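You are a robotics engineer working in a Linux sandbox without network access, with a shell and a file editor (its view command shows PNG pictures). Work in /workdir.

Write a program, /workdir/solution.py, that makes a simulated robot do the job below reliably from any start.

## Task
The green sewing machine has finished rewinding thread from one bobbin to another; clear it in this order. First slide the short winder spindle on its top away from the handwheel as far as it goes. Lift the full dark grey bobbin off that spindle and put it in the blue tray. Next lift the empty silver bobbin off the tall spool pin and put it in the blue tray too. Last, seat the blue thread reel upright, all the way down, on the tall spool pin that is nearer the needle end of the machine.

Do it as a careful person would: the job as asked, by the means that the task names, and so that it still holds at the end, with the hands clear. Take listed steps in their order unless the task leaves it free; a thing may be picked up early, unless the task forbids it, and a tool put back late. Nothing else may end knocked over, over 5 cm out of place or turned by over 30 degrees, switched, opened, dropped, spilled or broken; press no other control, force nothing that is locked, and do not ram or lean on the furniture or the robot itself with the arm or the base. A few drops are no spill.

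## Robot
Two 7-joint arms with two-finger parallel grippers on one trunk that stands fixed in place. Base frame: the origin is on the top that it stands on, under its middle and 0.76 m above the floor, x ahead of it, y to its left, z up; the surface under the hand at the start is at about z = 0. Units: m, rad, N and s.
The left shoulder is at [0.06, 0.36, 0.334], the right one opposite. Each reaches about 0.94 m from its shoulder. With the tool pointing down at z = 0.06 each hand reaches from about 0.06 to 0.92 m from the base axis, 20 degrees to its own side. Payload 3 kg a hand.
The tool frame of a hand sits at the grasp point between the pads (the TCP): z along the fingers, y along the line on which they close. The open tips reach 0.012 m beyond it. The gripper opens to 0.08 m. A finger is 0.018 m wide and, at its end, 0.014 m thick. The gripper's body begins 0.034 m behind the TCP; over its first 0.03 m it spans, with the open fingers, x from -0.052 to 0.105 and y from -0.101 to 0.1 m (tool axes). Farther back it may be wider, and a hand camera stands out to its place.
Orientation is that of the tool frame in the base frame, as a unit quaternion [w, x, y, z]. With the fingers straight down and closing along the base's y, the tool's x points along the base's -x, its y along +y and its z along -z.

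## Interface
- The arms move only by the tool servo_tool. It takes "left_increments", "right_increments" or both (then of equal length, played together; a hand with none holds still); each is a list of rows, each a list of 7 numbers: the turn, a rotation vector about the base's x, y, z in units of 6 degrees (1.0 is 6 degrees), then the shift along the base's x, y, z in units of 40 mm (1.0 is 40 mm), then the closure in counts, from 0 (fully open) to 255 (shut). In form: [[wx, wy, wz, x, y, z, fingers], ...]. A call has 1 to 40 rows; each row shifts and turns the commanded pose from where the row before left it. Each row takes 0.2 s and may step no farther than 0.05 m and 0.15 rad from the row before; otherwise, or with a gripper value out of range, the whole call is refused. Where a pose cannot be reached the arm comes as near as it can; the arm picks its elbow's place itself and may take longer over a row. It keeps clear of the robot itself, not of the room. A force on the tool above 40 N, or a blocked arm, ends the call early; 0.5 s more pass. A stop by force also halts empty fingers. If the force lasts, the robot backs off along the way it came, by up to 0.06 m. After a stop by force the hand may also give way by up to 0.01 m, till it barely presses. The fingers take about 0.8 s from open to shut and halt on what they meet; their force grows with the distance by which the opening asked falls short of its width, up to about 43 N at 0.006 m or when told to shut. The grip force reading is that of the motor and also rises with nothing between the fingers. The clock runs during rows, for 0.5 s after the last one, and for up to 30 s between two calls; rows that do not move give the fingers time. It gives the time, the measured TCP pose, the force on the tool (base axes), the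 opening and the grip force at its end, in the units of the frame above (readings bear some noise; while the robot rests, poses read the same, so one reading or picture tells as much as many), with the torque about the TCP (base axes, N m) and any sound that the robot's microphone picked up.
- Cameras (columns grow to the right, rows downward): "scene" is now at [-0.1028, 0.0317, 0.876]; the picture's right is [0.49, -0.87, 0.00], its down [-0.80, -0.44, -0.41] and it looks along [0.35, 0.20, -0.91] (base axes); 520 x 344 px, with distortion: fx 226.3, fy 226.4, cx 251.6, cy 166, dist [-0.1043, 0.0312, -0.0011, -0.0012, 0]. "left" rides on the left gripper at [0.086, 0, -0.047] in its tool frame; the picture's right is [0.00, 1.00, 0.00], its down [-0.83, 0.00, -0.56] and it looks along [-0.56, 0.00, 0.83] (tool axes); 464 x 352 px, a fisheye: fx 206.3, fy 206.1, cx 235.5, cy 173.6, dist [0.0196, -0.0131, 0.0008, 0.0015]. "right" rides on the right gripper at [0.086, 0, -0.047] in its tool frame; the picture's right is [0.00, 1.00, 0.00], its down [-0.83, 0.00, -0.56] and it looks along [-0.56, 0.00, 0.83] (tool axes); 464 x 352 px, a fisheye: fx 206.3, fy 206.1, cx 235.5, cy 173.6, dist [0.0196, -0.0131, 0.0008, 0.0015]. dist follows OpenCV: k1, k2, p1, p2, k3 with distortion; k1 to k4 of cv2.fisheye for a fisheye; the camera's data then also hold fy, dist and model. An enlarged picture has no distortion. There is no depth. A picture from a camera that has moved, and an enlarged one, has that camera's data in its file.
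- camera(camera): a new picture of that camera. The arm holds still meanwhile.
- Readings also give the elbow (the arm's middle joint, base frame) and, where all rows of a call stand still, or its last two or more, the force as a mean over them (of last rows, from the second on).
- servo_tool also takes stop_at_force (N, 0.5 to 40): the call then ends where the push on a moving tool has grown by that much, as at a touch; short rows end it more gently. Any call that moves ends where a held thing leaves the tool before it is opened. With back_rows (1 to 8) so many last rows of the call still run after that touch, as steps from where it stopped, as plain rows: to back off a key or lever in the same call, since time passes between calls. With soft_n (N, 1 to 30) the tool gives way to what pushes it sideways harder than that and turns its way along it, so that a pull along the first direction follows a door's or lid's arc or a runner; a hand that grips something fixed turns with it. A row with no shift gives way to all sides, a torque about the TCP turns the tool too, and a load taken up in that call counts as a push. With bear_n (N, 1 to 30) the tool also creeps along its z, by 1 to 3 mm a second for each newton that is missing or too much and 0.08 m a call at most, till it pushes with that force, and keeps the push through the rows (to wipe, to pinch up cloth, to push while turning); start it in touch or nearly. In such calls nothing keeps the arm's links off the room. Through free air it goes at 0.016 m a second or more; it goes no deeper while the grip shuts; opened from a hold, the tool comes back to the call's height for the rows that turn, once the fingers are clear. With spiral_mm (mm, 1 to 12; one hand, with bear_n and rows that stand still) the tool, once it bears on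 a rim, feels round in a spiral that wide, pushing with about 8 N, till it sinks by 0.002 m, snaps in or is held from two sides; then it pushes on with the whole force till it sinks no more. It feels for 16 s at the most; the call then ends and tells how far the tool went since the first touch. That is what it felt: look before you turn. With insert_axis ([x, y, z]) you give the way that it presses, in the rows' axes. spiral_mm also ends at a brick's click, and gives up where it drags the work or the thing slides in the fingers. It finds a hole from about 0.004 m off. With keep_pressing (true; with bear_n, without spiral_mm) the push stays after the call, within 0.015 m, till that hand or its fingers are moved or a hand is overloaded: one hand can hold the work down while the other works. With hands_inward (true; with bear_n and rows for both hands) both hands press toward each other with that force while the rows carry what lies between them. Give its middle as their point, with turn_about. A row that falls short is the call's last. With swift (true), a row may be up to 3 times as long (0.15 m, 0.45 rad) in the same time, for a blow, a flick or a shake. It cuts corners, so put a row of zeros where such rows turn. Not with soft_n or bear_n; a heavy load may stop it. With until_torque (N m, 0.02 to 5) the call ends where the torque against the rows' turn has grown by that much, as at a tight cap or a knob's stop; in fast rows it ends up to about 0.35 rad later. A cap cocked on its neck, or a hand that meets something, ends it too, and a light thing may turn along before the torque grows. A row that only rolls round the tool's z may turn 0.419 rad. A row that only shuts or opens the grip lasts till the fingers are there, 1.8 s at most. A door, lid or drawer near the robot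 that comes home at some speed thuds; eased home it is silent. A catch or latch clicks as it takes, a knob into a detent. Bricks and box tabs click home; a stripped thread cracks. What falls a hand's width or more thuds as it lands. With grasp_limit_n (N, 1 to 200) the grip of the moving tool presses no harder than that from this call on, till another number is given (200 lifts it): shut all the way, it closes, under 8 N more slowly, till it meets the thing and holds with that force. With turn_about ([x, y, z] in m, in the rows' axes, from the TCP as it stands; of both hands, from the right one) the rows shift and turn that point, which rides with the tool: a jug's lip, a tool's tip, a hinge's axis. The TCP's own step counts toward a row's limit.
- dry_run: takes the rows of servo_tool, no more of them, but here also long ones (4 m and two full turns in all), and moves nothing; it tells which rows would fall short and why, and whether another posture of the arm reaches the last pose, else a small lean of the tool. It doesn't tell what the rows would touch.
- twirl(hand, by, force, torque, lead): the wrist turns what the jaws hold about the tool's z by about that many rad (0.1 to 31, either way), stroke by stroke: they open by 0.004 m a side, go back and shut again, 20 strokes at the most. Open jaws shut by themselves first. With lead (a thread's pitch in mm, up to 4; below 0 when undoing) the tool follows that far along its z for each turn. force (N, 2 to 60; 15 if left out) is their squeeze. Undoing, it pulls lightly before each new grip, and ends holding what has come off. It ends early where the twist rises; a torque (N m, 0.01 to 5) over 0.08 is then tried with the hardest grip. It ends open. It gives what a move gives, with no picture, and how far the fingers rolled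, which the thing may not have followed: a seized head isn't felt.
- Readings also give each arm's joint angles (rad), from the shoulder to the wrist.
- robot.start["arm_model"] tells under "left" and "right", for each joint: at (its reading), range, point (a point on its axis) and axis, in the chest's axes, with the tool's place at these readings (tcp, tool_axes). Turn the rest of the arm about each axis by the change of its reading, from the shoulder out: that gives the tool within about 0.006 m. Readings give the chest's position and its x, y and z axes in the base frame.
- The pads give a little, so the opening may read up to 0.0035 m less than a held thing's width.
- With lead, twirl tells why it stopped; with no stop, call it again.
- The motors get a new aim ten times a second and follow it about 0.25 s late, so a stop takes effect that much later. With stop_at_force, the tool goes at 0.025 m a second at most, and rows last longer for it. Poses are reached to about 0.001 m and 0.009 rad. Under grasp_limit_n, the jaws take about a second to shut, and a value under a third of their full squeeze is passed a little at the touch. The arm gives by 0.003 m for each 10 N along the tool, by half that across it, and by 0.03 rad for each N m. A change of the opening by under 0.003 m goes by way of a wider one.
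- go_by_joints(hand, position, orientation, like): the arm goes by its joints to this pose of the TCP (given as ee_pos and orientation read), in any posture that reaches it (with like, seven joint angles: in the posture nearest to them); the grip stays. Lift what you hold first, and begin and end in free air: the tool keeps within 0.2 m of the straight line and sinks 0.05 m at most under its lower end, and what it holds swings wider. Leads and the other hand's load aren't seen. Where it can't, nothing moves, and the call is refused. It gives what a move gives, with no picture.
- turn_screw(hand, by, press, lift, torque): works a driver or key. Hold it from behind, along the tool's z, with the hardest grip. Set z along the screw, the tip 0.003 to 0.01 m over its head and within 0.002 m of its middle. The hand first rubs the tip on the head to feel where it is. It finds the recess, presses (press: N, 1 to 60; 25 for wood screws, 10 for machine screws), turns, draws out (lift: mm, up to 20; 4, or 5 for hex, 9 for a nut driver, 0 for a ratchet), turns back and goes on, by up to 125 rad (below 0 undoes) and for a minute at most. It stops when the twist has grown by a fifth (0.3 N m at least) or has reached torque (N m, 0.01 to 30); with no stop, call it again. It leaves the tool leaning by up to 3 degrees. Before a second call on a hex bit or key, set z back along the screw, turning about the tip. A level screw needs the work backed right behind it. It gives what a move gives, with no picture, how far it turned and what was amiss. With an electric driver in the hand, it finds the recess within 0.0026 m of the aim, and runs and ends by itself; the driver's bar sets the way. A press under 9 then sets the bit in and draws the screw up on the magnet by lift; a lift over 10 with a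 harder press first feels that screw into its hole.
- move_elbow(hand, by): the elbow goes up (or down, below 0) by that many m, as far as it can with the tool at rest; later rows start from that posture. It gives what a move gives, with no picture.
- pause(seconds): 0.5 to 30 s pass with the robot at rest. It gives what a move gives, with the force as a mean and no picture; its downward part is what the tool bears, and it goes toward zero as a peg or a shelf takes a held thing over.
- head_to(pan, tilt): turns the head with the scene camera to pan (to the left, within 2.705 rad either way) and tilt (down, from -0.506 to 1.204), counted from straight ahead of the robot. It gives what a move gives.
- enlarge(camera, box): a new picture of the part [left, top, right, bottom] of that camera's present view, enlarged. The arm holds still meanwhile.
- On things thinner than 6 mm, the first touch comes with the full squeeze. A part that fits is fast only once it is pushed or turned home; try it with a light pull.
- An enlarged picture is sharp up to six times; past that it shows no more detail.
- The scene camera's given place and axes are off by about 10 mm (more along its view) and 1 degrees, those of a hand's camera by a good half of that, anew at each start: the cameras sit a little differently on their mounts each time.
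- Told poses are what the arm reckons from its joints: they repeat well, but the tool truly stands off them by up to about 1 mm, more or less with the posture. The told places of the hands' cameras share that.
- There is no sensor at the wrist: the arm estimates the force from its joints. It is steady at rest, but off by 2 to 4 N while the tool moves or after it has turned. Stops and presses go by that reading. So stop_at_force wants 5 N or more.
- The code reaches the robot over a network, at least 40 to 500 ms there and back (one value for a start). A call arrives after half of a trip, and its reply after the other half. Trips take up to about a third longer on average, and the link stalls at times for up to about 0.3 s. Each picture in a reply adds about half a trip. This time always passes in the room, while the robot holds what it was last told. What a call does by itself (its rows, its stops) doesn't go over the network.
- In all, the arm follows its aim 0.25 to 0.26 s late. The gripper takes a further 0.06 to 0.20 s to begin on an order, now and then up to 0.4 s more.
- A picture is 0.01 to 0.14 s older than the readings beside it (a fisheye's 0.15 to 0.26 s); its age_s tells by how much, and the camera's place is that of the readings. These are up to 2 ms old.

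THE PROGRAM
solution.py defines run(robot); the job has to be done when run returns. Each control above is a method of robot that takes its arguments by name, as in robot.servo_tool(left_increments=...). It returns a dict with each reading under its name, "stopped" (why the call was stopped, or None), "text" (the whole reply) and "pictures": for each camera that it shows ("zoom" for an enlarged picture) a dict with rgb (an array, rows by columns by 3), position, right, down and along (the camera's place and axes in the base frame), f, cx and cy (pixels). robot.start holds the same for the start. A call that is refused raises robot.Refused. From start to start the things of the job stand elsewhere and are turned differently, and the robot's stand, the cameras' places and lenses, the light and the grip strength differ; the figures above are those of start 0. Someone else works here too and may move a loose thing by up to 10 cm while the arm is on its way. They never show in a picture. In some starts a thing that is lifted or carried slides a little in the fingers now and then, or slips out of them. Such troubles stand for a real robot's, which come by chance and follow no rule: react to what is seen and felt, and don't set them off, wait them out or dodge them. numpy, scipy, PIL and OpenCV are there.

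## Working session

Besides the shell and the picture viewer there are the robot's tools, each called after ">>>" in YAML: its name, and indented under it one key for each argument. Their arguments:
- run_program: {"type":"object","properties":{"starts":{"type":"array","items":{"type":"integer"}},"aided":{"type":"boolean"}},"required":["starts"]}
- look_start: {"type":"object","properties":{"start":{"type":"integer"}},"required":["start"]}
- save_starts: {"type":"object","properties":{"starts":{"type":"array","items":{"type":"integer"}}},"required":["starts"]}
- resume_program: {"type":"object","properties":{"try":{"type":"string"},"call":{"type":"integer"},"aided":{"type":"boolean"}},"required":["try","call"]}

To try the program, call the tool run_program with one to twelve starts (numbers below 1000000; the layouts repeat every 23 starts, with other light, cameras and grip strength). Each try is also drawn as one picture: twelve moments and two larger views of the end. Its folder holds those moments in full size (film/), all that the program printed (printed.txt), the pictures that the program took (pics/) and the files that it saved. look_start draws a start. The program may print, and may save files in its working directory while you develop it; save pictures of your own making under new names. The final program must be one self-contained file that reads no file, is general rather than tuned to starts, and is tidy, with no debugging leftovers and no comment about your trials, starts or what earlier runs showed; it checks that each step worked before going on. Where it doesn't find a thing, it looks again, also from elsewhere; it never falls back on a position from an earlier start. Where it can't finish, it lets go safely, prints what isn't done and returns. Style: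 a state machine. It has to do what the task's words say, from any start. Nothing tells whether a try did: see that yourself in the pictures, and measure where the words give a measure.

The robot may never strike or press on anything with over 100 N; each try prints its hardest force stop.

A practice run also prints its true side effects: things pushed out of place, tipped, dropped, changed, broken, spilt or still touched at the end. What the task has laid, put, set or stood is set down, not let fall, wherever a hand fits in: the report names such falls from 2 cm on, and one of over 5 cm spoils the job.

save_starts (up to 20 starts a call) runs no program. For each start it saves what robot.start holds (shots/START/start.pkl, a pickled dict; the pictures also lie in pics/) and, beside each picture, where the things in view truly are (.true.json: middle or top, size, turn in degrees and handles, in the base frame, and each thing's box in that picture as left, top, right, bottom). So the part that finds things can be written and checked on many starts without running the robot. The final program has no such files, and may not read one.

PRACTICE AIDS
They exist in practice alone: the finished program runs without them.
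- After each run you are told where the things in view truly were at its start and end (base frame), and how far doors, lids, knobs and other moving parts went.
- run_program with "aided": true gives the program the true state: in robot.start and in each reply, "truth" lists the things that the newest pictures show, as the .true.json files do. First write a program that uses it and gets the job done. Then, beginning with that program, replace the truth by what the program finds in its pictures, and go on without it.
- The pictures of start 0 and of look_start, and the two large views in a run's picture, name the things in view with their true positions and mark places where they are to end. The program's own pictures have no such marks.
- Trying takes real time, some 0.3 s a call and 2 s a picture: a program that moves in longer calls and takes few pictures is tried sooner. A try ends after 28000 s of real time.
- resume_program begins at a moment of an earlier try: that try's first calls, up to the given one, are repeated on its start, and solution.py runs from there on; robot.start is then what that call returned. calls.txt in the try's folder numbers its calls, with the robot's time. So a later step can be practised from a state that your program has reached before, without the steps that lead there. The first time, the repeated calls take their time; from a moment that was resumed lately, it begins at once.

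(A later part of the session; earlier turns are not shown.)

```bash
cd /workdir; cat src/d1_fit.py src/d2_see.py
```

```text
# ---------------------------------------------------------------- fitting outlines to pictures

# An outline is an array with a row for each of its points: the point, the direction in which the outline runs there,
# the step in tones (see Picture.tones) expected from its right to its left as the camera sees it, and 1 if the point
# should be in view. With a step of zeros any edge will do.
ANY_EDGE = np.zeros(3)
BRIGHTER, GREENER, BLUER = np.eye(3)
TONE_WEIGHTS = np.array([1.0, 1.5, 1.5], np.float32)
FAINTEST_EDGE = 0.06


def ring(centre, radius, step=ANY_EDGE, count=48, axes=np.eye(3), arc=(0.0, 360.0)):
    """A circle round the third of the axes; seen from that side, its inside is on the left."""
    angles = np.radians(arc[0] + (np.arange(count) + 0.5) / count * (arc[1] - arc[0]))
    across, along = np.c_[np.cos(angles), np.sin(angles)], np.c_[-np.sin(angles), np.cos(angles)]
    return np.c_[centre + radius * across @ axes[:, :2].T, along @ axes[:, :2].T, np.tile([*step, 1], (count, 1))]


def line(start, end, step=ANY_EDGE, count=12):
    span = np.subtract(end, start)
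    return np.c_[start + np.outer((np.arange(count) + 0.5) / count, span), np.tile([*unit(span), *step, 1], (count, 1))]


def rectangle(half, z, step):
    """The sides of a level rectangle without its corners; seen from above, its inside is on the left."""
    corners = np.c_[np.array([(-1, -1), (1, -1), (1, 1), (-1, 1)]) * half, np.full(4, z)]
    return np.vstack([line(0.9 * a + 0.1 * b, 0.1 * a + 0.9 * b, step, 22)
                      for a, b in zip(corners, np.roll(corners, -1, axis=0))])


def placed(outline, origin, axes=np.eye(3)):
    return np.c_[outline[:, :3] @ axes.T + origin, outline[:, 3:6] @ axes.T, outline[:, 6:]]


def sample(image, pixels):
    flat = np.resize(pixels, (-(-pixels.size // 2048), 1024, 2)).astype(np.float32)
    values = cv2.remap(image, flat, None, cv2.INTER_LINEAR, borderMode=cv2.BORDER_REPLICATE)
    return values.reshape(-1, 3)[:pixels.size // 2].reshape(*pixels.shape[:-1], 3)


def traced(picture, outline, shifts=0.0):
    """The pixels of an outline, the normals toward its left, and which of its points are in view."""
    points = outline[:, :3] + shifts
    pixels = picture.pixels(points)
    along = unit(picture.pixels(points + 1e-4 * outline[:, 3:6]) - pixels + 1e-12)
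    return pixels, along[..., ::-1] * (1, -1), picture.shows(points) & (outline[:, 9] > 0)


def edge_strength(tones, pixels, normals, steps, gap):
    """How strong an edge of the expected kind runs through each pixel; one that runs across counts against it."""
    def change(way):
        return (sample(tones, pixels + gap * way) - sample(tones, pixels - gap * way)) * TONE_WEIGHTS

    over, along = change(normals), change(normals[..., ::-1] * (1, -1))
    strength = np.where(steps.any(axis=-1), (over * steps).sum(axis=-1), np.linalg.norm(over, axis=-1))
    return np.maximum(strength - 0.7 * np.linalg.norm(along, axis=-1), 0.0)


def likely_shifts(picture, outline, radius, count=3, plane=np.eye(3)[:2]):
    """Shifts of the outline within a plane, up to `radius`, at which the picture has edges like it; best first."""
    outline = outline[outline[:, 9] > 0]
    outline = outline[::1 + len(outline) // (130 if radius < 0.1 else 36)]
    middle = outline[:, :3].mean(axis=0)
    scale = max(np.linalg.norm(picture.pixels(middle + 0.001 * way) - picture.pixels(middle)) for way in plane) / 0.001
    blur = max(1.0, scale * min(radius / 28, np.ptp(outline[:, :3], axis=0).max() / 16))
    tones = cv2.GaussianBlur(picture.tones, (0, 0), 0.7 * blur)
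    ticks = np.arange(-radius, radius, 1.2 * blur / scale)
    shifts = np.stack(np.meshgrid(ticks, ticks), axis=-1) @ plane
    score = np.zeros(shifts.shape[:2], np.float32)
    for row in range(len(ticks)):
        pixels, normals, shown = traced(picture, outline, shifts[row, :, None])
        strength = edge_strength(tones, pixels, normals, outline[:, 6:9], blur)
        score[row] = (shown * strength / (strength + 2 * FAINTEST_EDGE)).mean(axis=-1)
    peaks = score == cv2.dilate(score, np.ones((5, 5)))
    return shifts[peaks][np.argsort(-score[peaks])[:count]]


def edges_near(picture, outline, span):
    """Which points of the outline have an edge within `span` pixels; where that edge is; and the normals there."""
    pixels, normals, shown = traced(picture, outline)
    offsets = np.arange(-span - 1, span + 1.01, 0.25)
    strength = edge_strength(picture.tones, pixels[:, None] + offsets[:, None] * normals[:, None],
                             np.repeat(normals[:, None], len(offsets), axis=1), outline[:, None, 6:9], 1.2)
    crests = (strength > FAINTEST_EDGE) & (strength >= cv2.dilate(strength, np.ones((1, 7))))
    crests &= (np.abs(offsets) <= span) & shown[:, None]
    appeal = crests * np.sqrt(strength) * np.exp(-0.5 * (offsets / span) ** 2)
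    return crests.any(axis=1), pixels + offsets[appeal.argmax(axis=1), None] * normals, normals


def share_seen(picture, outline):
    """The share of the outline in view that has an edge under it. At least half of the outline counts as in view."""
    in_view = max(traced(picture, outline)[2].sum(), outline[:, 9].sum() / 2, 1)
    return edges_near(picture, outline, 1.5)[0].sum() / in_view


def fit(picture, shape, guesses, play, spans=(6, 4, 2.5, 2)):
    """Adjusts the numbers from which `shape` makes an outline, each by about its `play`, till the outline lies on
    edges of the picture. Gives the numbers that come of the best guess, and the share of the outline seen there."""
    best = np.asarray(guesses[0], float), 0.0
    for guess in guesses:
        numbers = guess = np.asarray(guess, float)
        for span in spans:
            seen, targets, normals = edges_near(picture, shape(numbers), span)

            def misfit(trial):
                gaps = ((picture.pixels(shape(trial)[:, :3]) - targets) * normals).sum(axis=1)[seen]
                return np.r_[np.sign(gaps) * np.sqrt(np.log1p((4 * gaps / span) ** 2)), (trial - guess) / play]

            numbers = least_squares(misfit, numbers, x_scale=np.array(play), max_nfev=12).x
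        best = max(best, (numbers, share_seen(picture, shape(numbers))), key=lambda result: result[1])
    return best


def locate(picture, outline, place, radius, rise_play=1e-5, count=3):
    """Finds an outline that keeps its turn, within `radius` of a place. Gives where, and the share seen."""
    guesses = place + likely_shifts(picture, placed(outline, place), radius, count)
    return fit(picture, lambda origin: placed(outline, origin), guesses, (0.003, 0.003, rise_play))


def patches(picture, colour, middle, radius, pitch):
    """The patches of a colour on the level plane round `middle`, the largest first, as arrays of places."""
    ticks = np.arange(-radius, radius, pitch)
    points = middle + np.stack(np.meshgrid(ticks, ticks), axis=-1) @ np.eye(3)[:2]
    mask = colour(*np.moveaxis(sample(picture.tones, picture.pixels(points)), -1, 0)) & picture.shows(points)
    _, labels, stats, _ = cv2.connectedComponentsWithStats(
        cv2.morphologyEx(mask.astype(np.uint8), cv2.MORPH_OPEN, np.ones((3, 3))))
    return [points[labels == label] for label in 1 + np.argsort(-stats[1:, cv2.CC_STAT_AREA])[:6]]


def bounding_frame(patch):
    """The frame in the middle of the least rectangle round a patch, with its y along the longer side."""
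    middle, size, angle = cv2.minAreaRect(patch[:, :2].astype(np.float32))
    return Frame(*middle, (angle + 90 * (size[0] > size[1]) + 90) % 180 - 90)


def fit_frame(picture, outline, frames, radius, size_play=1e-5):
    """Fits a thing that stands level, beginning within `radius` of each of the frames. `outline` gives its outline
    for an eye's place, both in the thing's own frame."""
    def shape(numbers):
        frame = Frame(*numbers[:3])
        return placed(outline(frame.inward(picture.position)), at_height(numbers, 0.0), numbers[3] * frame.axes)

    starts = [np.array([frame.x, frame.y, frame.yaw, 1.0]) for frame in frames]
    guesses = [start + (*shift, 0.0) for start in starts for shift in likely_shifts(picture, shape(start), radius, 2)]
    numbers, seen = fit(picture, shape, guesses, (0.01, 0.01, 5.0, size_play), (12, 6, 4, 2.5, 2))
    return Frame(*numbers[:3]), seen


# ---------------------------------------------------------------- what the things look like

# Edges of a finger that face the hand's camera: both ends (tool x, distance from the pad's face, tool z; in mm),
# and whether it is brighter on their left.
FINGER_EDGES = [((9, 9.2, 9.3), (9, 9.2, -4.5), 1), ((9, 14.2, 9), (9, 14.2, -4.5), 0),
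                ((9, 1, 9.9), (9, 13.5, 9.9), 0), ((9, 0.5, -5.5), (9, 6.5, -5.5), 1),
                ((9, 16.4, -6.3), (9, 23.6, -19.3), 0), ((9, 8.5, -6.8), (9, 16.9, -20.5), 0),
                ((7, 8.1, -5.5), (-7, 8.1, -5.5), 1), ((-8.5, 0.5, -5.5), (-8.5, 6.5, -5.5), 0)]
FELT = ring(np.zeros(3), SEAT_RADIUS, -GREENER, 32)
DECK_MIDDLE = np.array([-0.024, -0.013, DECK_Z])
DECK_EDGES = [((-0.0668, 0.16), (-0.0668, -0.19), 30), ((-0.06, -0.196), (0.012, -0.196), 8),
              ((0.019, -0.19), (0.019, 0.1), 26), ((0.008, 0.17), (-0.06, 0.17), 8)]
DECK = np.vstack([line((*start, 0.276), (*end, 0.276), GREENER, count) for start, end, count in DECK_EDGES]
                 + [placed(FELT, pin + SEAT_Z * UP) for pin in (WHEEL_PIN, NEEDLE_PIN)])
TRAY_RIM = rectangle(TRAY_HALF, TRAY_RIM_Z - 0.001, unit(GREENER + BLUER))
TRAY_FOOT = rectangle(TRAY_HALF - 0.003, 0.001, unit(GREENER + BLUER))
# The upper flange of a bobbin that lies flat: one of its six windows, and the whole of it.
BOBBIN_WINDOW = placed(np.vstack([ring(np.zeros(3), 0.0084, count=4, arc=(-20, 20)),
                                  ring(np.zeros(3), 0.0053, count=2, arc=(-14, 14)),
                                  line((0.0055, 0.0019, 0), (0.0074, 0.003, 0), count=2),
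                                  line((0.0055, -0.0019, 0), (0.0074, -0.003, 0), count=2)]), BOBBIN_HEIGHT * UP)
BOBBIN_FLANGE = np.vstack([ring(BOBBIN_HEIGHT * UP, BOBBIN_RADIUS)]
                          + [placed(BOBBIN_WINDOW, np.zeros(3), Frame(0, 0, yaw).axes) for yaw in range(0, 360, 60)])


def machine_green(bright, green, blue):
    return (green > 0.14) & (blue < -0.06) & (blue > -0.5)


def tray_blue(bright, green, blue):
    return (green > 0.08) & (green + blue > 0.24) & (blue > 0.05)


def thread_blue(bright, green, blue):
    return (blue > 0.2) & (blue > 0.75 * green) & (green > 0.05)


def mount_error(picture, position, axes, opening):
    """How a hand's camera sits off its told place (see Camera), from the fingers in its picture; None if unclear."""
    edges = [line(*(np.array(ends) / 1000 + (0, opening / 2, 0)) * (1, side, 1), side * step * BRIGHTER)
             for side in (1, -1) for *ends, step in FINGER_EDGES]
    fingers = placed(np.vstack(edges), position - picture.position, axes)

    def shape(error):
        turn = picture.axes.T @ Rotation.from_rotvec(error[:3]).as_matrix() @ picture.axes
        return placed(placed(fingers, -error[3:] @ picture.axes), picture.position, turn)

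    starts = [np.r_[0, 0, 0, 0, 0, depth] for depth in np.arange(-0.015, 0.016, 0.006)]
    guesses = [start - np.r_[0, 0, 0, picture.axes @ shift] for start in starts
               for shift in likely_shifts(picture, shape(start), 0.018, 1, picture.axes[:2])]
    error, seen = fit(picture, shape, guesses, (0.002, 0.002, 0.01, 0.005, 0.005, 0.005))
    return error if seen > 0.55 else None


def find_machine(picture):
    """Roughly the middle of the machine: that of the largest green patch."""
    found = patches(picture, machine_green, np.array([0.4, 0.0, 0.23]), 0.9, 0.006)
    return found[0].mean(axis=0) if found and len(found[0]) > 400 else None


def find_deck(picture, middle):
    """The machine's frame, from a picture taken above it. The spool pins tell its two ends apart."""
    found = patches(picture, machine_green, at_height(middle, DECK_Z), 0.35, 0.003)
    if not found:
        return None
    box = bounding_frame(found[0])
    turned = [Frame(box.x, box.y, yaw) for yaw in (box.yaw, box.yaw + 180)]
    guesses = [Frame(*frame.outward(-DECK_MIDDLE)[:2], frame.yaw) for frame in turned]
    frame, seen = fit_frame(picture, lambda eye: DECK, guesses, 0.04)
    return frame if seen > 0.5 else None


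def tray_outline(eye):
    """On each side the rim or the foot, whichever the eye sees farther out."""
    rim_cast = eye + (TRAY_RIM[:, :3] - eye) * (eye[2] / (eye[2] - TRAY_RIM[:, 2:3]))
    outward = np.cross(TRAY_RIM[:, 3:6], UP)
    return np.where(((rim_cast - TRAY_FOOT[:, :3]) * outward).sum(axis=1, keepdims=True) > 0, TRAY_RIM, TRAY_FOOT)


def find_tray(picture, middle, radius, expected=None):
    """The tray's frame. Of a tray that is where it was expected, less has to be in view."""
    if expected:
        frame, seen = fit_frame(picture, tray_outline, [expected], 0.012, 0.01)
        if seen > 0.4:
            return frame
    for patch in patches(picture, tray_blue, at_height(middle, TRAY_RIM_Z), radius, 0.002)[:3]:
        box = bounding_frame(patch)
        frame, seen = fit_frame(picture, tray_outline, [box, Frame(box.x, box.y, box.yaw % 180 - 90)], 0.04, 0.015)
        if seen > 0.6:
            return frame
    return None


def tray_contents(picture, tray):
    """Places in the tray's frame, 1 mm apart, at which something covers its blue floor."""
    ticks = [np.arange(0.003 - half, half - 0.002, 0.001) for half in TRAY_FLOOR_HALF]
    places = np.stack([*np.meshgrid(*ticks), np.full((len(ticks[1]), len(ticks[0])), 0.012)], axis=-1)
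    blueness = sample(picture.tones, picture.pixels(tray.outward(places)))[..., 1:].sum(axis=-1)
    covered = (blueness < 0.5 * np.percentile(blueness, 60)).astype(np.uint8)
    for operation in (cv2.MORPH_CLOSE, cv2.MORPH_OPEN):
        covered = cv2.morphologyEx(covered, operation, np.ones((5, 5)))
    return places[covered > 0][:, :2]


def bobbin_candidates(picture, foot, radius):
    """Places within `radius` of a place, and on its level, at which something round and grey may be a bobbin."""
    rim = ring(foot + BOBBIN_HEIGHT * UP, BOBBIN_RADIUS, unit(BLUER - GREENER), 24)
    return foot + likely_shifts(picture, rim, radius, 20)


def find_bobbin(picture, foot, radius):
    """The foot of what looks most like a bobbin lying flat within `radius` of a place."""
    def shape(numbers):
        return placed(BOBBIN_FLANGE, at_height(numbers, foot[2]), Frame(*numbers).axes)

    guesses = [np.r_[(foot + shift)[:2], yaw] for yaw in range(0, 60, 15)
               for shift in likely_shifts(picture, shape(np.r_[foot[:2], yaw]), radius, 2)]
    numbers, seen = fit(picture, shape, guesses, (0.002, 0.002, 8.0), (4, 2.5, 2))
    return at_height(numbers, foot[2]) if seen > 0.38 else None


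def shows_windows(picture, foot):
    """Tells a bobbin from other round things: the tones round its flange rise and fall six times."""
    circles = [ring(foot + BOBBIN_HEIGHT * UP, radius, count=72)[:, :3] for radius in (0.006, 0.0068, 0.0076)]
    tones = sample(picture.tones, picture.pixels(circles)).mean(axis=0) * TONE_WEIGHTS
    power = (np.abs(np.fft.rfft(tones, axis=0)) ** 2).sum(axis=1)
    return power[6] > 0.45 * power[3:].sum()


def find_felt(picture, place):
    """The middle of the felt disc round a spool pin that stands near the given place."""
    middle, seen = locate(picture, FELT, at_height(place, SEAT_Z), 0.012)
    return middle if seen > 0.55 else None


def tilted(tilt):
    return Rotation.from_rotvec([*tilt, 0.0]).apply(UP)


def reel_outline(top, axis, eye):
    """A reel as it is seen from the side of its top. Its first 72 points are those of the top flange and the hole."""
    view = eye - top
    aside = view - (view @ axis) * axis + 1e-9
    axes = np.c_[unit(aside), np.cross(axis, unit(aside)), axis]
    foot = top - REEL_HEIGHT * axis
    near = [ring(top, REEL_RADIUS, count=24, axes=axes, arc=(90, 270)),
            ring(top - REEL_FLANGE * axis, REEL_RADIUS, count=24, axes=axes, arc=(-90, 90)),
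            ring(top, REEL_HOLE_RADIUS, -BRIGHTER, 24, axes)]
    far = np.vstack([ring(foot, REEL_RADIUS, count=20, axes=axes, arc=(-80, 80)),
                     ring(foot + REEL_FLANGE * axis, REEL_THREAD_RADIUS, -BRIGHTER, 20, axes, (-70, 70))])
    toward = eye - far[:, :3]
    crossing = far[:, :3] + toward * ((top - REEL_FLANGE * axis - far[:, :3]) @ axis / (toward @ axis))[:, None]
    far[:, 9] = np.linalg.norm(crossing - top + REEL_FLANGE * axis, axis=1) > REEL_RADIUS + 0.0005
    return np.vstack([*near, far])


def lying_reel_outline(middle, yaw, eye):
    """A reel that lies along the given direction: both sides of its thread, and where that ends in view, which is at
    a flange's rim or at its inner face."""
    axis = Frame(0, 0, yaw).axes[:, 0]
    along, half = (eye - middle) @ axis, REEL_HEIGHT / 2 - REEL_FLANGE
    toward = unit(eye - middle - along * axis)
    axes = np.c_[toward, np.cross(axis, toward), axis]
    end, side = half * axis, REEL_THREAD_RADIUS * axes[:, 1]
    return np.vstack([part for sign in (1, -1) for part in (
        line(middle + sign * (side + 0.75 * end), middle + sign * (side - 0.75 * end), -BLUER, 16),
        ring(middle + sign * end, REEL_RADIUS if sign * along > half else REEL_THREAD_RADIUS, sign * BRIGHTER, 16,
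             axes, (-60, 60)))])


def reel_candidates(picture, middle, radius):
    """Places within `radius` at which the reel may be: round white tops, and patches of its thread's blue."""
    top = np.vstack([ring(at_height(middle, REEL_HEIGHT), REEL_RADIUS, BLUER, 24),
                     ring(at_height(middle, REEL_HEIGHT), REEL_HOLE_RADIUS, -BRIGHTER, 8)])
    tops = list(at_height(middle, REEL_HEIGHT / 2) + likely_shifts(picture, top, radius, 4))
    threads = patches(picture, thread_blue, at_height(middle, REEL_RADIUS), radius, 0.002)
    blues = [patch.mean(axis=0) for patch in threads if 40 < len(patch) < 700]
    return tops[:1] + blues[:3] + tops[1:]


def find_reel(picture, middle, radius, expect_lying=False):
    """The reel, standing or lying within `radius` of a place. Of one that is expected to lie, less has to fit."""
    def standing(place):
        return reel_outline(at_height(place, REEL_HEIGHT), UP, picture.position)

    def lying(numbers):
        return lying_reel_outline(numbers[:3], numbers[3], picture.position)

    guesses = (middle + likely_shifts(picture, standing(middle)[:72], radius))[:, :2]
    place, seen = fit(picture, standing, guesses, (0.003, 0.003))
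    stands = share_seen(picture, standing(place)[:48]) > 0.6 and share_seen(picture, standing(place)[48:72]) > 0.5
    if not stands or seen < 0.65:
        for patch in patches(picture, thread_blue, at_height(middle, REEL_LYING_Z), radius + 0.03, 0.001)[:2]:
            box = bounding_frame(patch)
            guess = np.r_[box.x, box.y, REEL_LYING_Z, box.yaw + 90]
            guesses = [guess + (*shift, 0.0) for shift in likely_shifts(picture, lying(guess), 0.02)]
            numbers, seen = fit(picture, lying, guesses, (0.005, 0.005, 0.001, 10.0), (12, 6, 4, 2.5))
            if seen > (0.5 if expect_lying else 0.7):
                return Reel(numbers[:3], Frame(0, 0, numbers[3]).axes[:, 0])
    return Reel(at_height(place, REEL_HEIGHT / 2), UP) if stands else None


def find_held_reel(picture, top):
    """A reel that is about upright, with its top at the given place or slid down from it."""
    def shape(numbers):
        return reel_outline(numbers[:3], tilted(numbers[3:]), picture.position)

    def end(top):
        return shape(np.r_[top, 0, 0])[:72]

    starts = top + np.outer(np.arange(-0.036, 0.005, 0.004), UP)
    top, seen = fit(picture, end, [start + likely_shifts(picture, end(start), 0.012, 1)[0] for start in starts],
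                    [0.004] * 3)
    if seen < 0.5:
        return None
    guesses = [np.r_[top, 0, 0]] + [np.r_[top, tilt * picture.axes[0, :2]] for tilt in np.arange(-0.3, 0.31, 0.04)]
    guesses.sort(key=lambda guess: -edges_near(picture, shape(guess)[72:], 4)[0].sum())
    numbers, seen = fit(picture, shape, guesses[:3], (0.002, 0.002, 0.002, 0.04, 0.04))
    axis = tilted(numbers[3:])
    return Reel(numbers[:3] - REEL_HEIGHT / 2 * axis, axis) if seen > 0.6 else None


def reel_height_on_pin(picture, pin):
    """How far above its seat a reel is on the spool pin with this foot; None if no reel is seen on it."""
    rim = ring(np.zeros(3), REEL_RADIUS)
    fits = [locate(picture, rim, at_height(pin, SEAT_Z + REEL_HEIGHT + rise), 0.006, 0.01, 2)
            for rise in (0.0, 0.012, 0.024, 0.036, 0.048)]
    top, seen = max((result for result in fits if np.linalg.norm((result[0] - pin)[:2]) < 0.006),
                    key=lambda result: result[1], default=(None, 0.0))
    return top[2] - SEAT_Z - REEL_HEIGHT if seen > 0.7 else None
```

```bash
cd /workdir; cat dev/aid.py; cat dev/v3.py; cat dev/drop2.py; ls runs/038_start303 | head -20; cat runs/038_start303/printed.txt | head -40; grep -n "p12[0-9]" runs/038_start303/log.txt | head -30
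```

```text
# ---- development aids
import pickle, builtins, sys, time
_logf = open("log.txt", "w")
_print = builtins.print
def log(*a):
    _print(*a, file=_logf, flush=True)
def print(*a):
    log("##", *a)
    if not str(a[0]).startswith("done"): _print(*a)
np.set_printoptions(precision=4, suppress=True, linewidth=200)
TRUTH, LOG, KNOWN, NCALL = {}, [], set(), [0]
def _learn(reply):
    t = reply.get("truth")
    if t:
        things = t if isinstance(t, list) else t.get("things", [])
        for th in things:
            if th["name"] == "thread reel" and th["centre"][0] > .45 and th["centre"][1] > .5: continue
            if th["name"] == "bobbin" and not TRUTH.get("bobbin") is None and th is not [t for t in things if t["name"] == "bobbin"][0]:
                TRUTH["red bobbin"] = th; continue
            TRUTH[th["name"]] = th
_call = Link.call
def _call2(self, name, **a):
    NCALL[0] += 1
    try:
        r = _call(self, name, **a)
    except Setback as e:
        log("    REFUSED", str(e)[:200], np.round(a.get("like", 0), 2))
        raise
    _learn(r)
    extra = {k: v for k, v in r.items() if k not in KNOWN and not any(w in k for w in ("mean force", "joints allow", "times; it", "taken", "stopped in row", "every row"))}
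    stop = r.get("stopped")
    s = "right" if "right_increments" in a or a.get("hand") == "right" else "left"
    if stop or (extra and name != "dry_run"):
        log("   ", name, "t", r.get("t"), "at", r.get(s + "_ee_pos"), "F", r.get(s + "_ft_force"), "w", r.get(s + "_gripper_width"), "stopped", stop and ("touch" if "as much as was asked" in stop else stop[:160]), str(extra)[:200])
    if name == "go_by_joints":
        d = np.array(r[a["hand"] + "_joint angles"]) - a["like"]
        if np.abs(d).max() > 0.3: log("    joints off", np.round(a["like"], 2), np.round(d, 2))
    return r
Link.call = _call2
def _save(cls):
    inner = cls.picture
    def picture(self, data):
        p = inner(self, data)
        if cls is Camera and isinstance(self, HandCamera): return p
        f = sys._getframe(1)
        while f.f_code.co_name in ("wide", "zoom", "close_up", "picture", "<genexpr>"): f = f.f_back
        d = dict(data); d["rgb"] = cv2.imencode(".png", np.asarray(d["rgb"], np.uint8))[1]
        LOG.append(1); p.number = len(LOG)
        pickle.dump(dict(tag=f.f_code.co_name, data=d, readings={k: v for k, v in self.link.readings.items() if k != "pictures"}, truth=dict(TRUTH),
                         error=self.error.copy(), cast=self.cast, hand=p.hand), open(f"p{len(LOG):03d}_{f.f_code.co_name}.pkl", "wb"))
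        return p
    cls.picture = picture
_save(Camera); _save(HandCamera)
_SEEN = []
_fit = fit
def fit(*a, **k):
    r = _fit(*a, **k); _SEEN.append(round(float(r[1]), 2)); return r
def _short(r):
    if isinstance(r, Frame): return f"({r.x:.4f} {r.y:.4f} {r.yaw:.1f})"
    if isinstance(r, Reel): return f"{r.middle} {np.round(r.axis, 3)}"
    if isinstance(r, np.ndarray) and r.ndim == 2: return f"{len(r)} points"
    return r
def _watch(name):
    inner = globals()[name]
    def f(picture, *a, **k):
        _SEEN.clear(); t = time.process_time(); r = inner(picture, *a, **k)
        log(f"    p{getattr(picture, 'number', 0)} {name} ->", _short(r), _SEEN, f"{time.process_time() - t:.1f}s"); return r
    globals()[name] = f
for _n in [n for n in globals() if n.startswith("find_")] + ["mount_error", "shows_windows", "tray_contents", "reel_height_on_pin"]: _watch(_n)
def _trace(name):
    inner = getattr(Job, name)
    def f(self, *a, **k):
        r = self.link.readings
        if name == "approach":
            res = inner(self, *a, **k)
            log(f"  [{r['t']}] approach {a[0].side}", res and f"{res.place} yaw {res.yaw:.0f} lean {res.lean} room {res.room:.3f} {np.round(res.entry, 2)}")
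            return res
        log(f"[{r['t']}] call {NCALL[0]} {name} w{r['left_gripper_width']}/{r['right_gripper_width']}")
        return inner(self, *a, **k)
    f.__name__ = name
    setattr(Job, name, f)
for _n in "approach survey regroup slide_winder take_bobbin retrieve_bobbin lift_bobbin stow_bobbin take_reel move_reel seat_reel press_reel_home withdraw give_up".split():
    if hasattr(Job, _n): _trace(_n)
_init = Link.__init__
def _init2(self, robot):
    pics = dict(robot.start.get("pictures", {}))
    last = {}
    for c in ("scene", "left", "right"):
        if c not in pics:
            r = robot.camera(camera=c); pics[c] = r["pictures"][c]; _learn(r)
    if "left_ee_pos" not in robot.start:
        last = robot.pause(seconds=0.5)
    _init(self, robot); self.readings.update(last); self.readings["pictures"] = pics
    KNOWN.update(self.readings.keys()); KNOWN.update(["truth", "stopped", "text", "pictures"]); _learn(robot.start)
Link.__init__ = _init2
_gtp = Job.go_to_posture
def _gtp2(self, arm, goal):
    ok = _gtp(self, arm, goal)
    if not ok: log("    NO PATH", arm.side, np.round(arm.joints, 2), np.round(goal, 2))
    return ok
Job.go_to_posture = _gtp2
_cs = Arm.can_shift
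def _cs2(self, way):
    ok = _cs(self, way)
    if not ok: log("    CANT SHIFT", self.side, self.position, way, np.round(self.joints, 2), self.link.readings["text"][:300].replace("\n", " "))
    return ok
Arm.can_shift = _cs2
"""v3.py COLS SIZE run:pnum ..."""
import sys; sys.path.insert(0,'dev')
from ds import *
cols, size = int(sys.argv[1]), int(sys.argv[2])
rs = []
for a in sys.argv[3:]:
    run, ns = a.split(":")
    for n in ns.split(","):
        rs.append(load(glob.glob(f"/workdir/runs/{run}/p{int(n):03d}_*.pkl")[0]))
sheet([r['data']['rgb'] for r in rs], cols, size, [r['name'].replace('start','')[1:26] for r in rs])


# ---- fault injection: drop things now and then
_rng = np.random.default_rng()
_DROPPED = set()
def _slip(arm):
    arm.link.call("servo_tool", **{f"{arm.side}_increments": [[0, 0, 0, 0, 0, 0, int(255 * (1 - (arm.opening + .008) / .08))]] * 4})
    arm.link.call("servo_tool", **{f"{arm.side}_increments": [[0, 0, 0, 0, 0, 0, 255]] * 5})
    arm.check_load()
_lift = Arm.lift
def _lift2(self, load, height):
    if load.name in _DROPPED: return _lift(self, load, height)
    _DROPPED.add(load.name)
    how = _rng.integers(4)
    if load.name == REEL:
        _lift(self, load, height)
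        if how: self.shift(np.zeros(3), turn=self.axes[:, 1] * _rng.choice([-0.5, 0.5]))
    elif how == 0:
        _lift(self, load, _rng.uniform(0.02, 0.06))
    elif how == 1:
        _lift(self, load, height); self.shift(np.array([_rng.uniform(-0.04, -0.015), _rng.uniform(0.0, 0.04), 0])); self.shift(-0.04 * UP)
    else:
        _lift(self, load, height); self.shift(np.array([_rng.uniform(-0.16, -0.12), _rng.uniform(-0.05, 0.0) - 0.1 * (load.name == EMPTY_BOBBIN), 0])); self.shift(-0.1 * UP)
    print("INJECT", load.name, how)
    _slip(self)
Arm.lift = _lift2
calls.txt
film
film.png
log.txt
p001_look_for_machine.pkl
p002_calibrate.pkl
p003_look_for_machine.pkl
p004_look_for_machine.pkl
p005_table_views.pkl
p006_spot_reel.pkl
p007_look_into_tray.pkl
p008_look_into_tray.pkl
p009_look_into_tray.pkl
p010_look_from.pkl
p011_look_from.pkl
p012_slide_winder.pkl
p013_look_into_tray.pkl
p014_look_into_tray.pkl
p015_stow_bobbin.pkl
p016_look_into_tray.pkl
stow_bobbin: the empty bobbin is no longer between the fingers
retrieve_bobbin: the right hand met something on its way
retrieve_bobbin: the right hand met something on its way
retrieve_bobbin: the empty bobbin is not gripped where it was seen
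retrieve_bobbin: the empty bobbin is not gripped where it was seen
retrieve_bobbin: the empty bobbin is not gripped where it was seen
retrieve_bobbin: the empty bobbin is not gripped where it was seen
retrieve_bobbin: no clear way to the empty bobbin
retrieve_bobbin: no clear way to the empty bobbin
not done: put the empty bobbin in the tray
not done: seat the thread reel on its spool pin
184:    p120 find_bobbin -> None [0.33] 0.4s
185:    p121 find_bobbin -> None [0.19] 0.5s
186:    p122 find_bobbin -> [0.3783 0.0608 0.    ] [0.89] 0.6s
187:    p122 shows_windows -> True [] 0.0s
189:    p123 mount_error -> [ 0.0002 -0.0016 -0.0072  0.0002 -0.0056  0.0063] [0.79] 1.7s
190:    p124 find_bobbin -> [0.3797 0.0822 0.    ] [0.48] 1.1s
200:    p125 find_machine -> [0.3506 0.322  0.23  ] [] 0.0s
204:    p126 find_deck -> (0.3893 0.3507 -0.3) [0.82] 0.7s
206:    p127 find_tray -> (0.2302 0.0195 -5.7) [1.0] 0.5s
207:    p128 find_reel -> [0.3567 0.0702 0.028 ] [0. 0. 1.] [0.99] 0.6s
214:    p129 find_bobbin -> [0.3877 0.3514 0.279 ] [0.42] 1.4s
```

```bash
cd /workdir; sed -n 60,330p runs/038_start303/log.txt | cut -c1-220 | grep -v "find_bobbin -> None"; OPENBLAS_NUM_THREADS=1 python dev/v3.py 3 500 038_start303:122,124,127,128; grep -n "p0[0-9][0-9]_look_from\|p1[0-9][0-9]_look_from" <(ls runs/038_start303)
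```

```text
  [191.7] approach left [ 0.2433 -0.0337  0.15  ] yaw -76 lean 40.0 room 0.103 [ 0.31  0.56  0.92  2.06 -0.44  1.5   0.2 ]
    p28 find_tray -> (0.2303 0.0193 -5.0) [1.0] 0.9s
    p29 tray_contents -> 709 points [] 0.0s
    p30 find_machine -> [0.3388 0.2695 0.23  ] [] 0.0s
  [200.9] approach left [0.3838 0.2695 0.46  ] yaw 0 lean 34.0 room 0.107 [-0.08 -0.32  0.23  2.04  0.15  2.    0.14]
    p31 find_deck -> (0.3889 0.3503 -0.0) [0.84] 0.6s
  [205.7] approach left [0.4099 0.3373 0.44  ] yaw -0 lean 34.0 room 0.084 [-0.12 -0.26  0.15  2.04  0.05  1.95  0.02]
    p32 find_deck -> (0.3896 0.3511 -0.3) [0.85] 0.6s
    p38 find_bobbin -> [0.4632 0.4848 0.278 ] [0.41] 0.8s
    p38 shows_windows -> False [] 0.0s
    p39 find_bobbin -> [0.3621 0.1967 0.278 ] [0.53] 0.9s
    p39 shows_windows -> False [] 0.0s
    p43 find_bobbin -> [0.4176 0.4837 0.278 ] [0.46] 0.8s
    p43 shows_windows -> False [] 0.0s
    p44 find_bobbin -> [0.4475 0.5283 0.278 ] [0.56] 0.7s
    p44 shows_windows -> False [] 0.0s
    p47 find_bobbin -> [0.4477 0.5282 0.278 ] [0.56] 0.6s
    p47 shows_windows -> False [] 0.0s
    p51 find_bobbin -> [0.3014 0.1745 0.278 ] [0.52] 0.8s
    p51 shows_windows -> False [] 0.0s
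    p59 find_bobbin -> [0.1659 0.0649 0.    ] [0.46] 0.5s
    p59 shows_windows -> False [] 0.0s
    p60 find_bobbin -> [0.0559 0.2028 0.    ] [0.4] 0.4s
    p60 shows_windows -> False [] 0.0s
    p61 find_bobbin -> [0.4528 0.2917 0.    ] [0.56] 0.7s
    p61 shows_windows -> False [] 0.0s
    p63 find_bobbin -> [ 0.4288 -0.0173  0.    ] [0.56] 0.4s
    p63 shows_windows -> False [] 0.0s
    p64 find_bobbin -> [0.4796 0.2245 0.    ] [0.44] 0.4s
    p64 shows_windows -> False [] 0.0s
    p65 find_bobbin -> [0.3914 0.4869 0.    ] [0.64] 0.4s
    p65 shows_windows -> False [] 0.0s
    p66 find_bobbin -> [ 0.4989 -0.3333  0.    ] [0.62] 0.2s
    p66 shows_windows -> False [] 0.0s
    p67 find_bobbin -> [0.3619 0.185  0.    ] [0.39] 0.3s
    p67 shows_windows -> False [] 0.0s
    p69 find_bobbin -> [-0.0686  0.2868  0.    ] [0.43] 0.6s
    p69 shows_windows -> False [] 0.0s
    p71 find_bobbin -> [0.2732 0.1028 0.    ] [0.43] 0.3s
    p71 shows_windows -> False [] 0.0s
    p74 find_bobbin -> [0.3911 0.4542 0.    ] [0.51] 0.4s
    p74 shows_windows -> False [] 0.0s
    p76 find_bobbin -> [0.3866 0.287  0.    ] [0.55] 0.5s
    p76 shows_windows -> False [] 0.0s
    p78 find_bobbin -> [0.563  0.2548 0.    ] [0.63] 0.4s
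    p78 shows_windows -> False [] 0.0s
    p79 find_bobbin -> [0.5771 0.2199 0.    ] [0.67] 0.3s
    p79 shows_windows -> False [] 0.0s
    p80 find_bobbin -> [0.0594 0.2027 0.    ] [0.43] 0.4s
    p80 shows_windows -> False [] 0.0s
    p82 find_bobbin -> [0.4528 0.2919 0.    ] [0.58] 0.4s
    p82 shows_windows -> False [] 0.0s
    p83 find_bobbin -> [0.1654 0.0656 0.    ] [0.42] 0.5s
    p83 shows_windows -> False [] 0.0s
    p85 find_bobbin -> [ 0.4291 -0.0171  0.    ] [0.62] 0.3s
    p85 shows_windows -> False [] 0.0s
    p86 find_bobbin -> [0.4806 0.2236 0.    ] [0.44] 0.3s
    p86 shows_windows -> False [] 0.0s
    p87 find_bobbin -> [0.3916 0.487  0.    ] [0.63] 0.3s
    p87 shows_windows -> False [] 0.0s
    p88 find_bobbin -> [0.3866 0.2868 0.    ] [0.53] 0.5s
    p88 shows_windows -> False [] 0.0s
    p89 find_bobbin -> [0.3471 0.0713 0.    ] [0.47] 0.4s
    p89 shows_windows -> False [] 0.0s
    p90 find_bobbin -> [0.3897 0.4563 0.    ] [0.53] 0.4s
    p90 shows_windows -> False [] 0.0s
    p96 find_bobbin -> [0.3053 0.1757 0.    ] [0.48] 0.5s
    p96 shows_windows -> False [] 0.0s
  [282.6] approach left [0.24 0.12 0.42] yaw -30 lean 34.0 room 0.114 [-0.32 -0.74  0.85  2.22  0.41  2.06 -0.22]
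    p106 find_bobbin -> [0.3539 0.286  0.    ] [0.39] 0.7s
    p106 shows_windows -> False [] 0.0s
    p108 find_bobbin -> [0.5601 0.2388 0.    ] [0.46] 0.4s
    p108 shows_windows -> False [] 0.0s
  [305.6] approach left [0.46 0.   0.42] yaw 30 lean 34.0 room 0.115 [-1.38 -0.73  1.46  1.69  1.07  2.05  0.64]
    p122 find_bobbin -> [0.3783 0.0608 0.    ] [0.89] 0.6s
    p122 shows_windows -> True [] 0.0s
  [329.9] approach right [0.3783 0.0608 0.017 ] yaw -50 lean 40.0 room 0.006 [0.47 0.41 0.31 2.25 0.98 0.71 0.79]
    p123 mount_error -> [ 0.0002 -0.0016 -0.0072  0.0002 -0.0056  0.0063] [0.79] 1.7s
    p124 find_bobbin -> [0.3797 0.0822 0.    ] [0.48] 1.1s
    servo_tool t 340.5 at [0.3785, 0.0823, 0.0711] F [-0.3, 2.1, 1.4] w 0.0402 stopped stopped in row 3 (right hand): the force on the tool passed its limit at 40 N (the readings are from after the stop); the commanded p
## retrieve_bobbin: the right hand met something on its way
[340.5] call 247 regroup w0.0156/0.0402
    servo_tool t 344.9 at [0.3789, 0.082, 0.151] F [0.7, -0.1, -0.6] w 0.0402 stopped None {'stops so far': '1, the hardest at 40 N'}
[344.9] call 249 survey w0.0156/0.0402
    servo_tool t 347.6 at [0.3788, 0.0817, 0.3109] F [1.2, -0.5, -1.6] w 0.0402 stopped None {'stops so far': '1, the hardest at 40 N'}
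    go_by_joints t 349.9 at [0.5335, -0.227, 0.4988] F [0.6, 0.6, -3.3] w 0.0402 stopped None {'stops so far': '1, the hardest at 40 N'}
    go_by_joints t 352.1 at [0.5194, -0.3601, 0.5662] F [-0.6, 1.2, -2.5] w 0.0402 stopped None {'stops so far': '1, the hardest at 40 N'}
    head_to t 353.4 at [0.5718, 0.591, 0.4586] F [-1.5, -0.6, 0.0] w 0.0156 stopped None {'stops so far': '1, the hardest at 40 N'}
    p125 find_machine -> [0.3506 0.322  0.23  ] [] 0.0s
    go_by_joints t 356.2 at [0.3952, 0.3219, 0.4602] F [-0.8, -0.9, -1.0] w 0.0156 stopped None {'stops so far': '1, the hardest at 40 N'}
    servo_tool t 357.6 at [0.3954, 0.3221, 0.4593] F [-0.6, 0.3, 0.7] w 0.0156 stopped None {'stops so far': '1, the hardest at 40 N'}
  [357.6] approach left [0.3956 0.322  0.46  ] yaw 0 lean 34.0 room 0.103 [-0.96 -0.48  0.84  2.01  0.22  2.05 -0.24]
    p126 find_deck -> (0.3893 0.3507 -0.3) [0.82] 0.7s
    go_by_joints t 361.6 at [0.572, 0.5896, 0.4583] F [-1.0, -0.8, -0.7] w 0.0156 stopped None {'stops so far': '1, the hardest at 40 N'}
    p127 find_tray -> (0.2302 0.0195 -5.7) [1.0] 0.5s
    p128 find_reel -> [0.3567 0.0702 0.028 ] [0. 0. 1.] [0.99] 0.6s
[361.6] call 261 take_bobbin w0.0156/0.0402
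    go_by_joints t 369.6 at [0.3893, 0.3512, 0.3961] F [0.0, -0.7, 0.2] w 0.0156 stopped None {'stops so far': '1, the hardest at 40 N'}
    servo_tool t 371.3 at [0.389, 0.3504, 0.3761] F [-0.6, 0.2, 0.8] w 0.0156 stopped None {'stops so far': '1, the hardest at 40 N'}
  [371.3] approach left [0.3893 0.3507 0.296 ] yaw -0 lean 40.0 room 0.015 [-1.   -0.4   0.91  2.18  0.16  1.91 -0.25]
    servo_tool t 372.6 at [0.389, 0.3505, 0.3761] F [-1.0, -0.1, 0.4] w 0.0396 stopped None {'stops so far': '1, the hardest at 40 N'}
    servo_tool t 373.8 at [0.39, 0.3509, 0.376] F [-1.1, -0.2, -0.2] w 0.0396 stopped None {'stops so far': '1, the hardest at 40 N'}
    p129 find_bobbin -> [0.3877 0.3514 0.279 ] [0.42] 1.4s
    servo_tool t 376.8 at [0.3877, 0.3513, 0.3758] F [-0.9, 0.2, -0.1] w 0.0396 stopped None {'stops so far': '1, the hardest at 40 N'}
    servo_tool t 378.4 at [0.3876, 0.3513, 0.3158] F [-0.1, -0.4, 0.5] w 0.0396 stopped None {'stops so far': '1, the hardest at 40 N'}
    servo_tool t 381.8 at [0.3876, 0.3513, 0.3159] F [-0.5, 0.0, 0.1] w 0.0396 stopped None {'stops so far': '1, the hardest at 40 N'}
    servo_tool t 383.5 at [0.3875, 0.3516, 0.2968] F [0.7, -0.5, 0.3] w 0.0396 stopped None {'stops so far': '1, the hardest at 40 N'}
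    servo_tool t 385.7 at [0.3876, 0.3522, 0.2966] F [-0.4, 2.8, 0.3] w 0.0054 stopped None {'stops so far': '1, the hardest at 40 N'}
    servo_tool t 386.8 at [0.3879, 0.3515, 0.2967] F [0.2, -1.2, -0.4] w 0.0156 stopped None {'stops so far': '1, the hardest at 40 N'}
    servo_tool t 391.2 at [0.3875, 0.3512, 0.3764] F [-0.9, 1.6, -1.2] w 0.0156 stopped None {'stops so far': '1, the hardest at 40 N'}
[391.2] call 276 retrieve_bobbin w0.0156/0.0402
    servo_tool t 394.2 at [0.3876, 0.3514, 0.3962] F [-0.6, 1.3, -0.4] w 0.0156 stopped None {'stops so far': '1, the hardest at 40 N'}
    go_by_joints t 395.9 at [0.4274, 0.2366, 0.3893] F [0.1, 2.4, -0.4] w 0.0156 stopped None {'stops so far': '1, the hardest at 40 N'}
    go_by_joints t 397.5 at [0.4067, 0.0796, 0.298] F [-0.7, 2.4, -0.2] w 0.0156 stopped None {'stops so far': '1, the hardest at 40 N'}
    go_by_joints t 399.3 at [0.2438, -0.0328, 0.1496] F [-0.1, 1.3, 0.0] w 0.0156 stopped None {'stops so far': '1, the hardest at 40 N'}
    servo_tool t 400.7 at [0.2445, -0.0342, 0.1504] F [-0.2, 2.5, -0.1] w 0.0156 stopped None {'stops so far': '1, the hardest at 40 N'}
  [400.7] approach left [ 0.2438 -0.0338  0.15  ] yaw -76 lean 40.0 room 0.104 [ 0.31  0.55  0.92  2.06 -0.43  1.5   0.2 ]
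    p131 find_tray -> (0.2304 0.0193 -5.3) [0.99] 1.2s
    p132 tray_contents -> 703 points [] 0.0s
    head_to t 404.0 at [0.2445, -0.0342, 0.1504] F [-0.4, 2.3, 0.2] w 0.0156 stopped None {'stops so far': '1, the hardest at 40 N'}
    p133 find_machine -> [0.3384 0.2688 0.23  ] [] 0.0s
    go_by_joints t 408.2 at [0.3823, 0.1089, 0.3324] F [0.3, 1.8, -0.8] w 0.0156 stopped None {'stops so far': '1, the hardest at 40 N'}
    go_by_joints t 409.7 at [0.3836, 0.2687, 0.4595] F [-1.1, 0.9, -0.1] w 0.0156 stopped None {'stops so far': '1, the hardest at 40 N'}
    servo_tool t 411.2 at [0.3836, 0.2682, 0.4604] F [-0.6, 0.3, -0.7] w 0.0156 stopped None {'stops so far': '1, the hardest at 40 N'}
  [411.2] approach left [0.3834 0.2688 0.46  ] yaw 0 lean 34.0 room 0.106 [-0.07 -0.32  0.23  2.04  0.15  2.    0.15]
    p134 find_deck -> (0.3892 0.3503 0.0) [0.83] 1.1s
    go_by_joints t 414.3 at [0.4107, 0.3379, 0.4392] F [-1.0, 0.4, -0.4] w 0.0156 stopped None {'stops so far': '1, the hardest at 40 N'}
    servo_tool t 415.7 at [0.4096, 0.3357, 0.4405] F [-0.9, 1.2, -0.2] w 0.0156 stopped None {'stops so far': '1, the hardest at 40 N'}
  [415.7] approach left [0.4102 0.3373 0.44  ] yaw 0 lean 34.0 room 0.084 [-0.13 -0.26  0.16  2.03  0.05  1.95  0.01]
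    p135 find_deck -> (0.3897 0.3512 -0.2) [0.84] 1.1s
    p141 find_bobbin -> [0.4637 0.4847 0.278 ] [0.42] 0.8s
    p141 shows_windows -> False [] 0.0s
    p142 find_bobbin -> [0.4642 0.4841 0.278 ] [0.44] 0.8s
    p142 shows_windows -> False [] 0.0s
    p143 find_bobbin -> [0.3622 0.1967 0.278 ] [0.56] 1.3s
    p143 shows_windows -> False [] 0.0s
    p147 find_bobbin -> [0.4149 0.4853 0.278 ] [0.44] 1.1s
    p147 shows_windows -> False [] 0.0s
    p148 find_bobbin -> [0.4502 0.5276 0.278 ] [0.56] 0.9s
    p148 shows_windows -> False [] 0.0s
    p149 find_bobbin -> [0.4503 0.5279 0.278 ] [0.52] 1.0s
    p149 shows_windows -> False [] 0.0s
    p160 find_bobbin -> [0.302 0.175 0.278] [0.52] 1.4s
    p160 shows_windows -> False [] 0.0s
    go_by_joints t 461.8 at [0.5692, 0.5688, 0.4484] F [-1.0, -0.8, -0.8] w 0.0156 stopped None {'stops so far': '1, the hardest at 40 N'}
    go_by_joints t 462.9 at [0.5723, 0.5907, 0.4583] F [-0.3, -0.4, -0.1] w 0.0156 stopped None {'stops so far': '1, the hardest at 40 N'}
    p163 find_bobbin -> [0.0598 0.2034 0.    ] [0.4] 0.5s
    p163 shows_windows -> False [] 0.0s
    p164 find_bobbin -> [0.4526 0.2916 0.    ] [0.59] 0.6s
    p164 shows_windows -> False [] 0.0s
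    p166 find_bobbin -> [0.4797 0.225  0.    ] [0.44] 0.7s
    p166 shows_windows -> False [] 0.0s
    p167 find_bobbin -> [ 0.4288 -0.0161  0.    ] [0.57] 0.6s
    p167 shows_windows -> False [] 0.0s
    p168 find_bobbin -> [ 0.4989 -0.3339  0.    ] [0.65] 0.3s
    p168 shows_windows -> False [] 0.0s
    p169 find_bobbin -> [0.3916 0.4867 0.    ] [0.64] 0.6s
    p169 shows_windows -> False [] 0.0s
    p171 find_bobbin -> [0.2728 0.1036 0.    ] [0.44] 0.4s
    p171 shows_windows -> False [] 0.0s
    p174 find_bobbin -> [-0.0732  0.2885  0.    ] [0.42] 0.8s
    p174 shows_windows -> False [] 0.0s
    p176 find_bobbin -> [0.3912 0.4546 0.    ] [0.56] 0.4s
    p176 shows_windows -> False [] 0.0s
    p178 find_bobbin -> [0.3459 0.0701 0.    ] [0.45] 0.4s
    p178 shows_windows -> False [] 0.0s
    p181 find_bobbin -> [0.5632 0.2547 0.    ] [0.67] 0.7s
    p181 shows_windows -> False [] 0.0s
    p182 find_bobbin -> [0.06   0.2035 0.    ] [0.4] 0.6s
    p182 shows_windows -> False [] 0.0s
    p183 find_bobbin -> [0.5773 0.2197 0.    ] [0.67] 0.3s
    p183 shows_windows -> False [] 0.0s
    p185 find_bobbin -> [0.4528 0.2918 0.    ] [0.57] 0.6s
    p185 shows_windows -> False [] 0.0s
    p188 find_bobbin -> [ 0.4295 -0.0168  0.    ] [0.62] 0.7s
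    p188 shows_windows -> False [] 0.0s
    p189 find_bobbin -> [0.4811 0.223  0.    ] [0.42] 0.7s
    p189 shows_windows -> False [] 0.0s
    p190 find_bobbin -> [0.392  0.4867 0.    ] [0.63] 0.6s
    p190 shows_windows -> False [] 0.0s
    p192 find_bobbin -> [0.391  0.4541 0.    ] [0.45] 0.6s
    p192 shows_windows -> False [] 0.0s
    p195 find_bobbin -> [0.3868 0.287  0.    ] [0.51] 0.7s
    p195 shows_windows -> False [] 0.0s
    p196 find_bobbin -> [0.3464 0.0673 0.    ] [0.46] 0.8s
    p196 shows_windows -> False [] 0.0s
    p197 find_bobbin -> [0.3051 0.1751 0.    ] [0.46] 0.6s
14:p010_look_from.pkl
15:p011_look_from.pkl
22:p018_look_from.pkl
23:p019_look_from.pkl
30:p026_look_from.pkl
31:p027_look_from.pkl
128:p124_look_from.pkl
133:p129_look_from.pkl
134:p130_look_from.pkl
```

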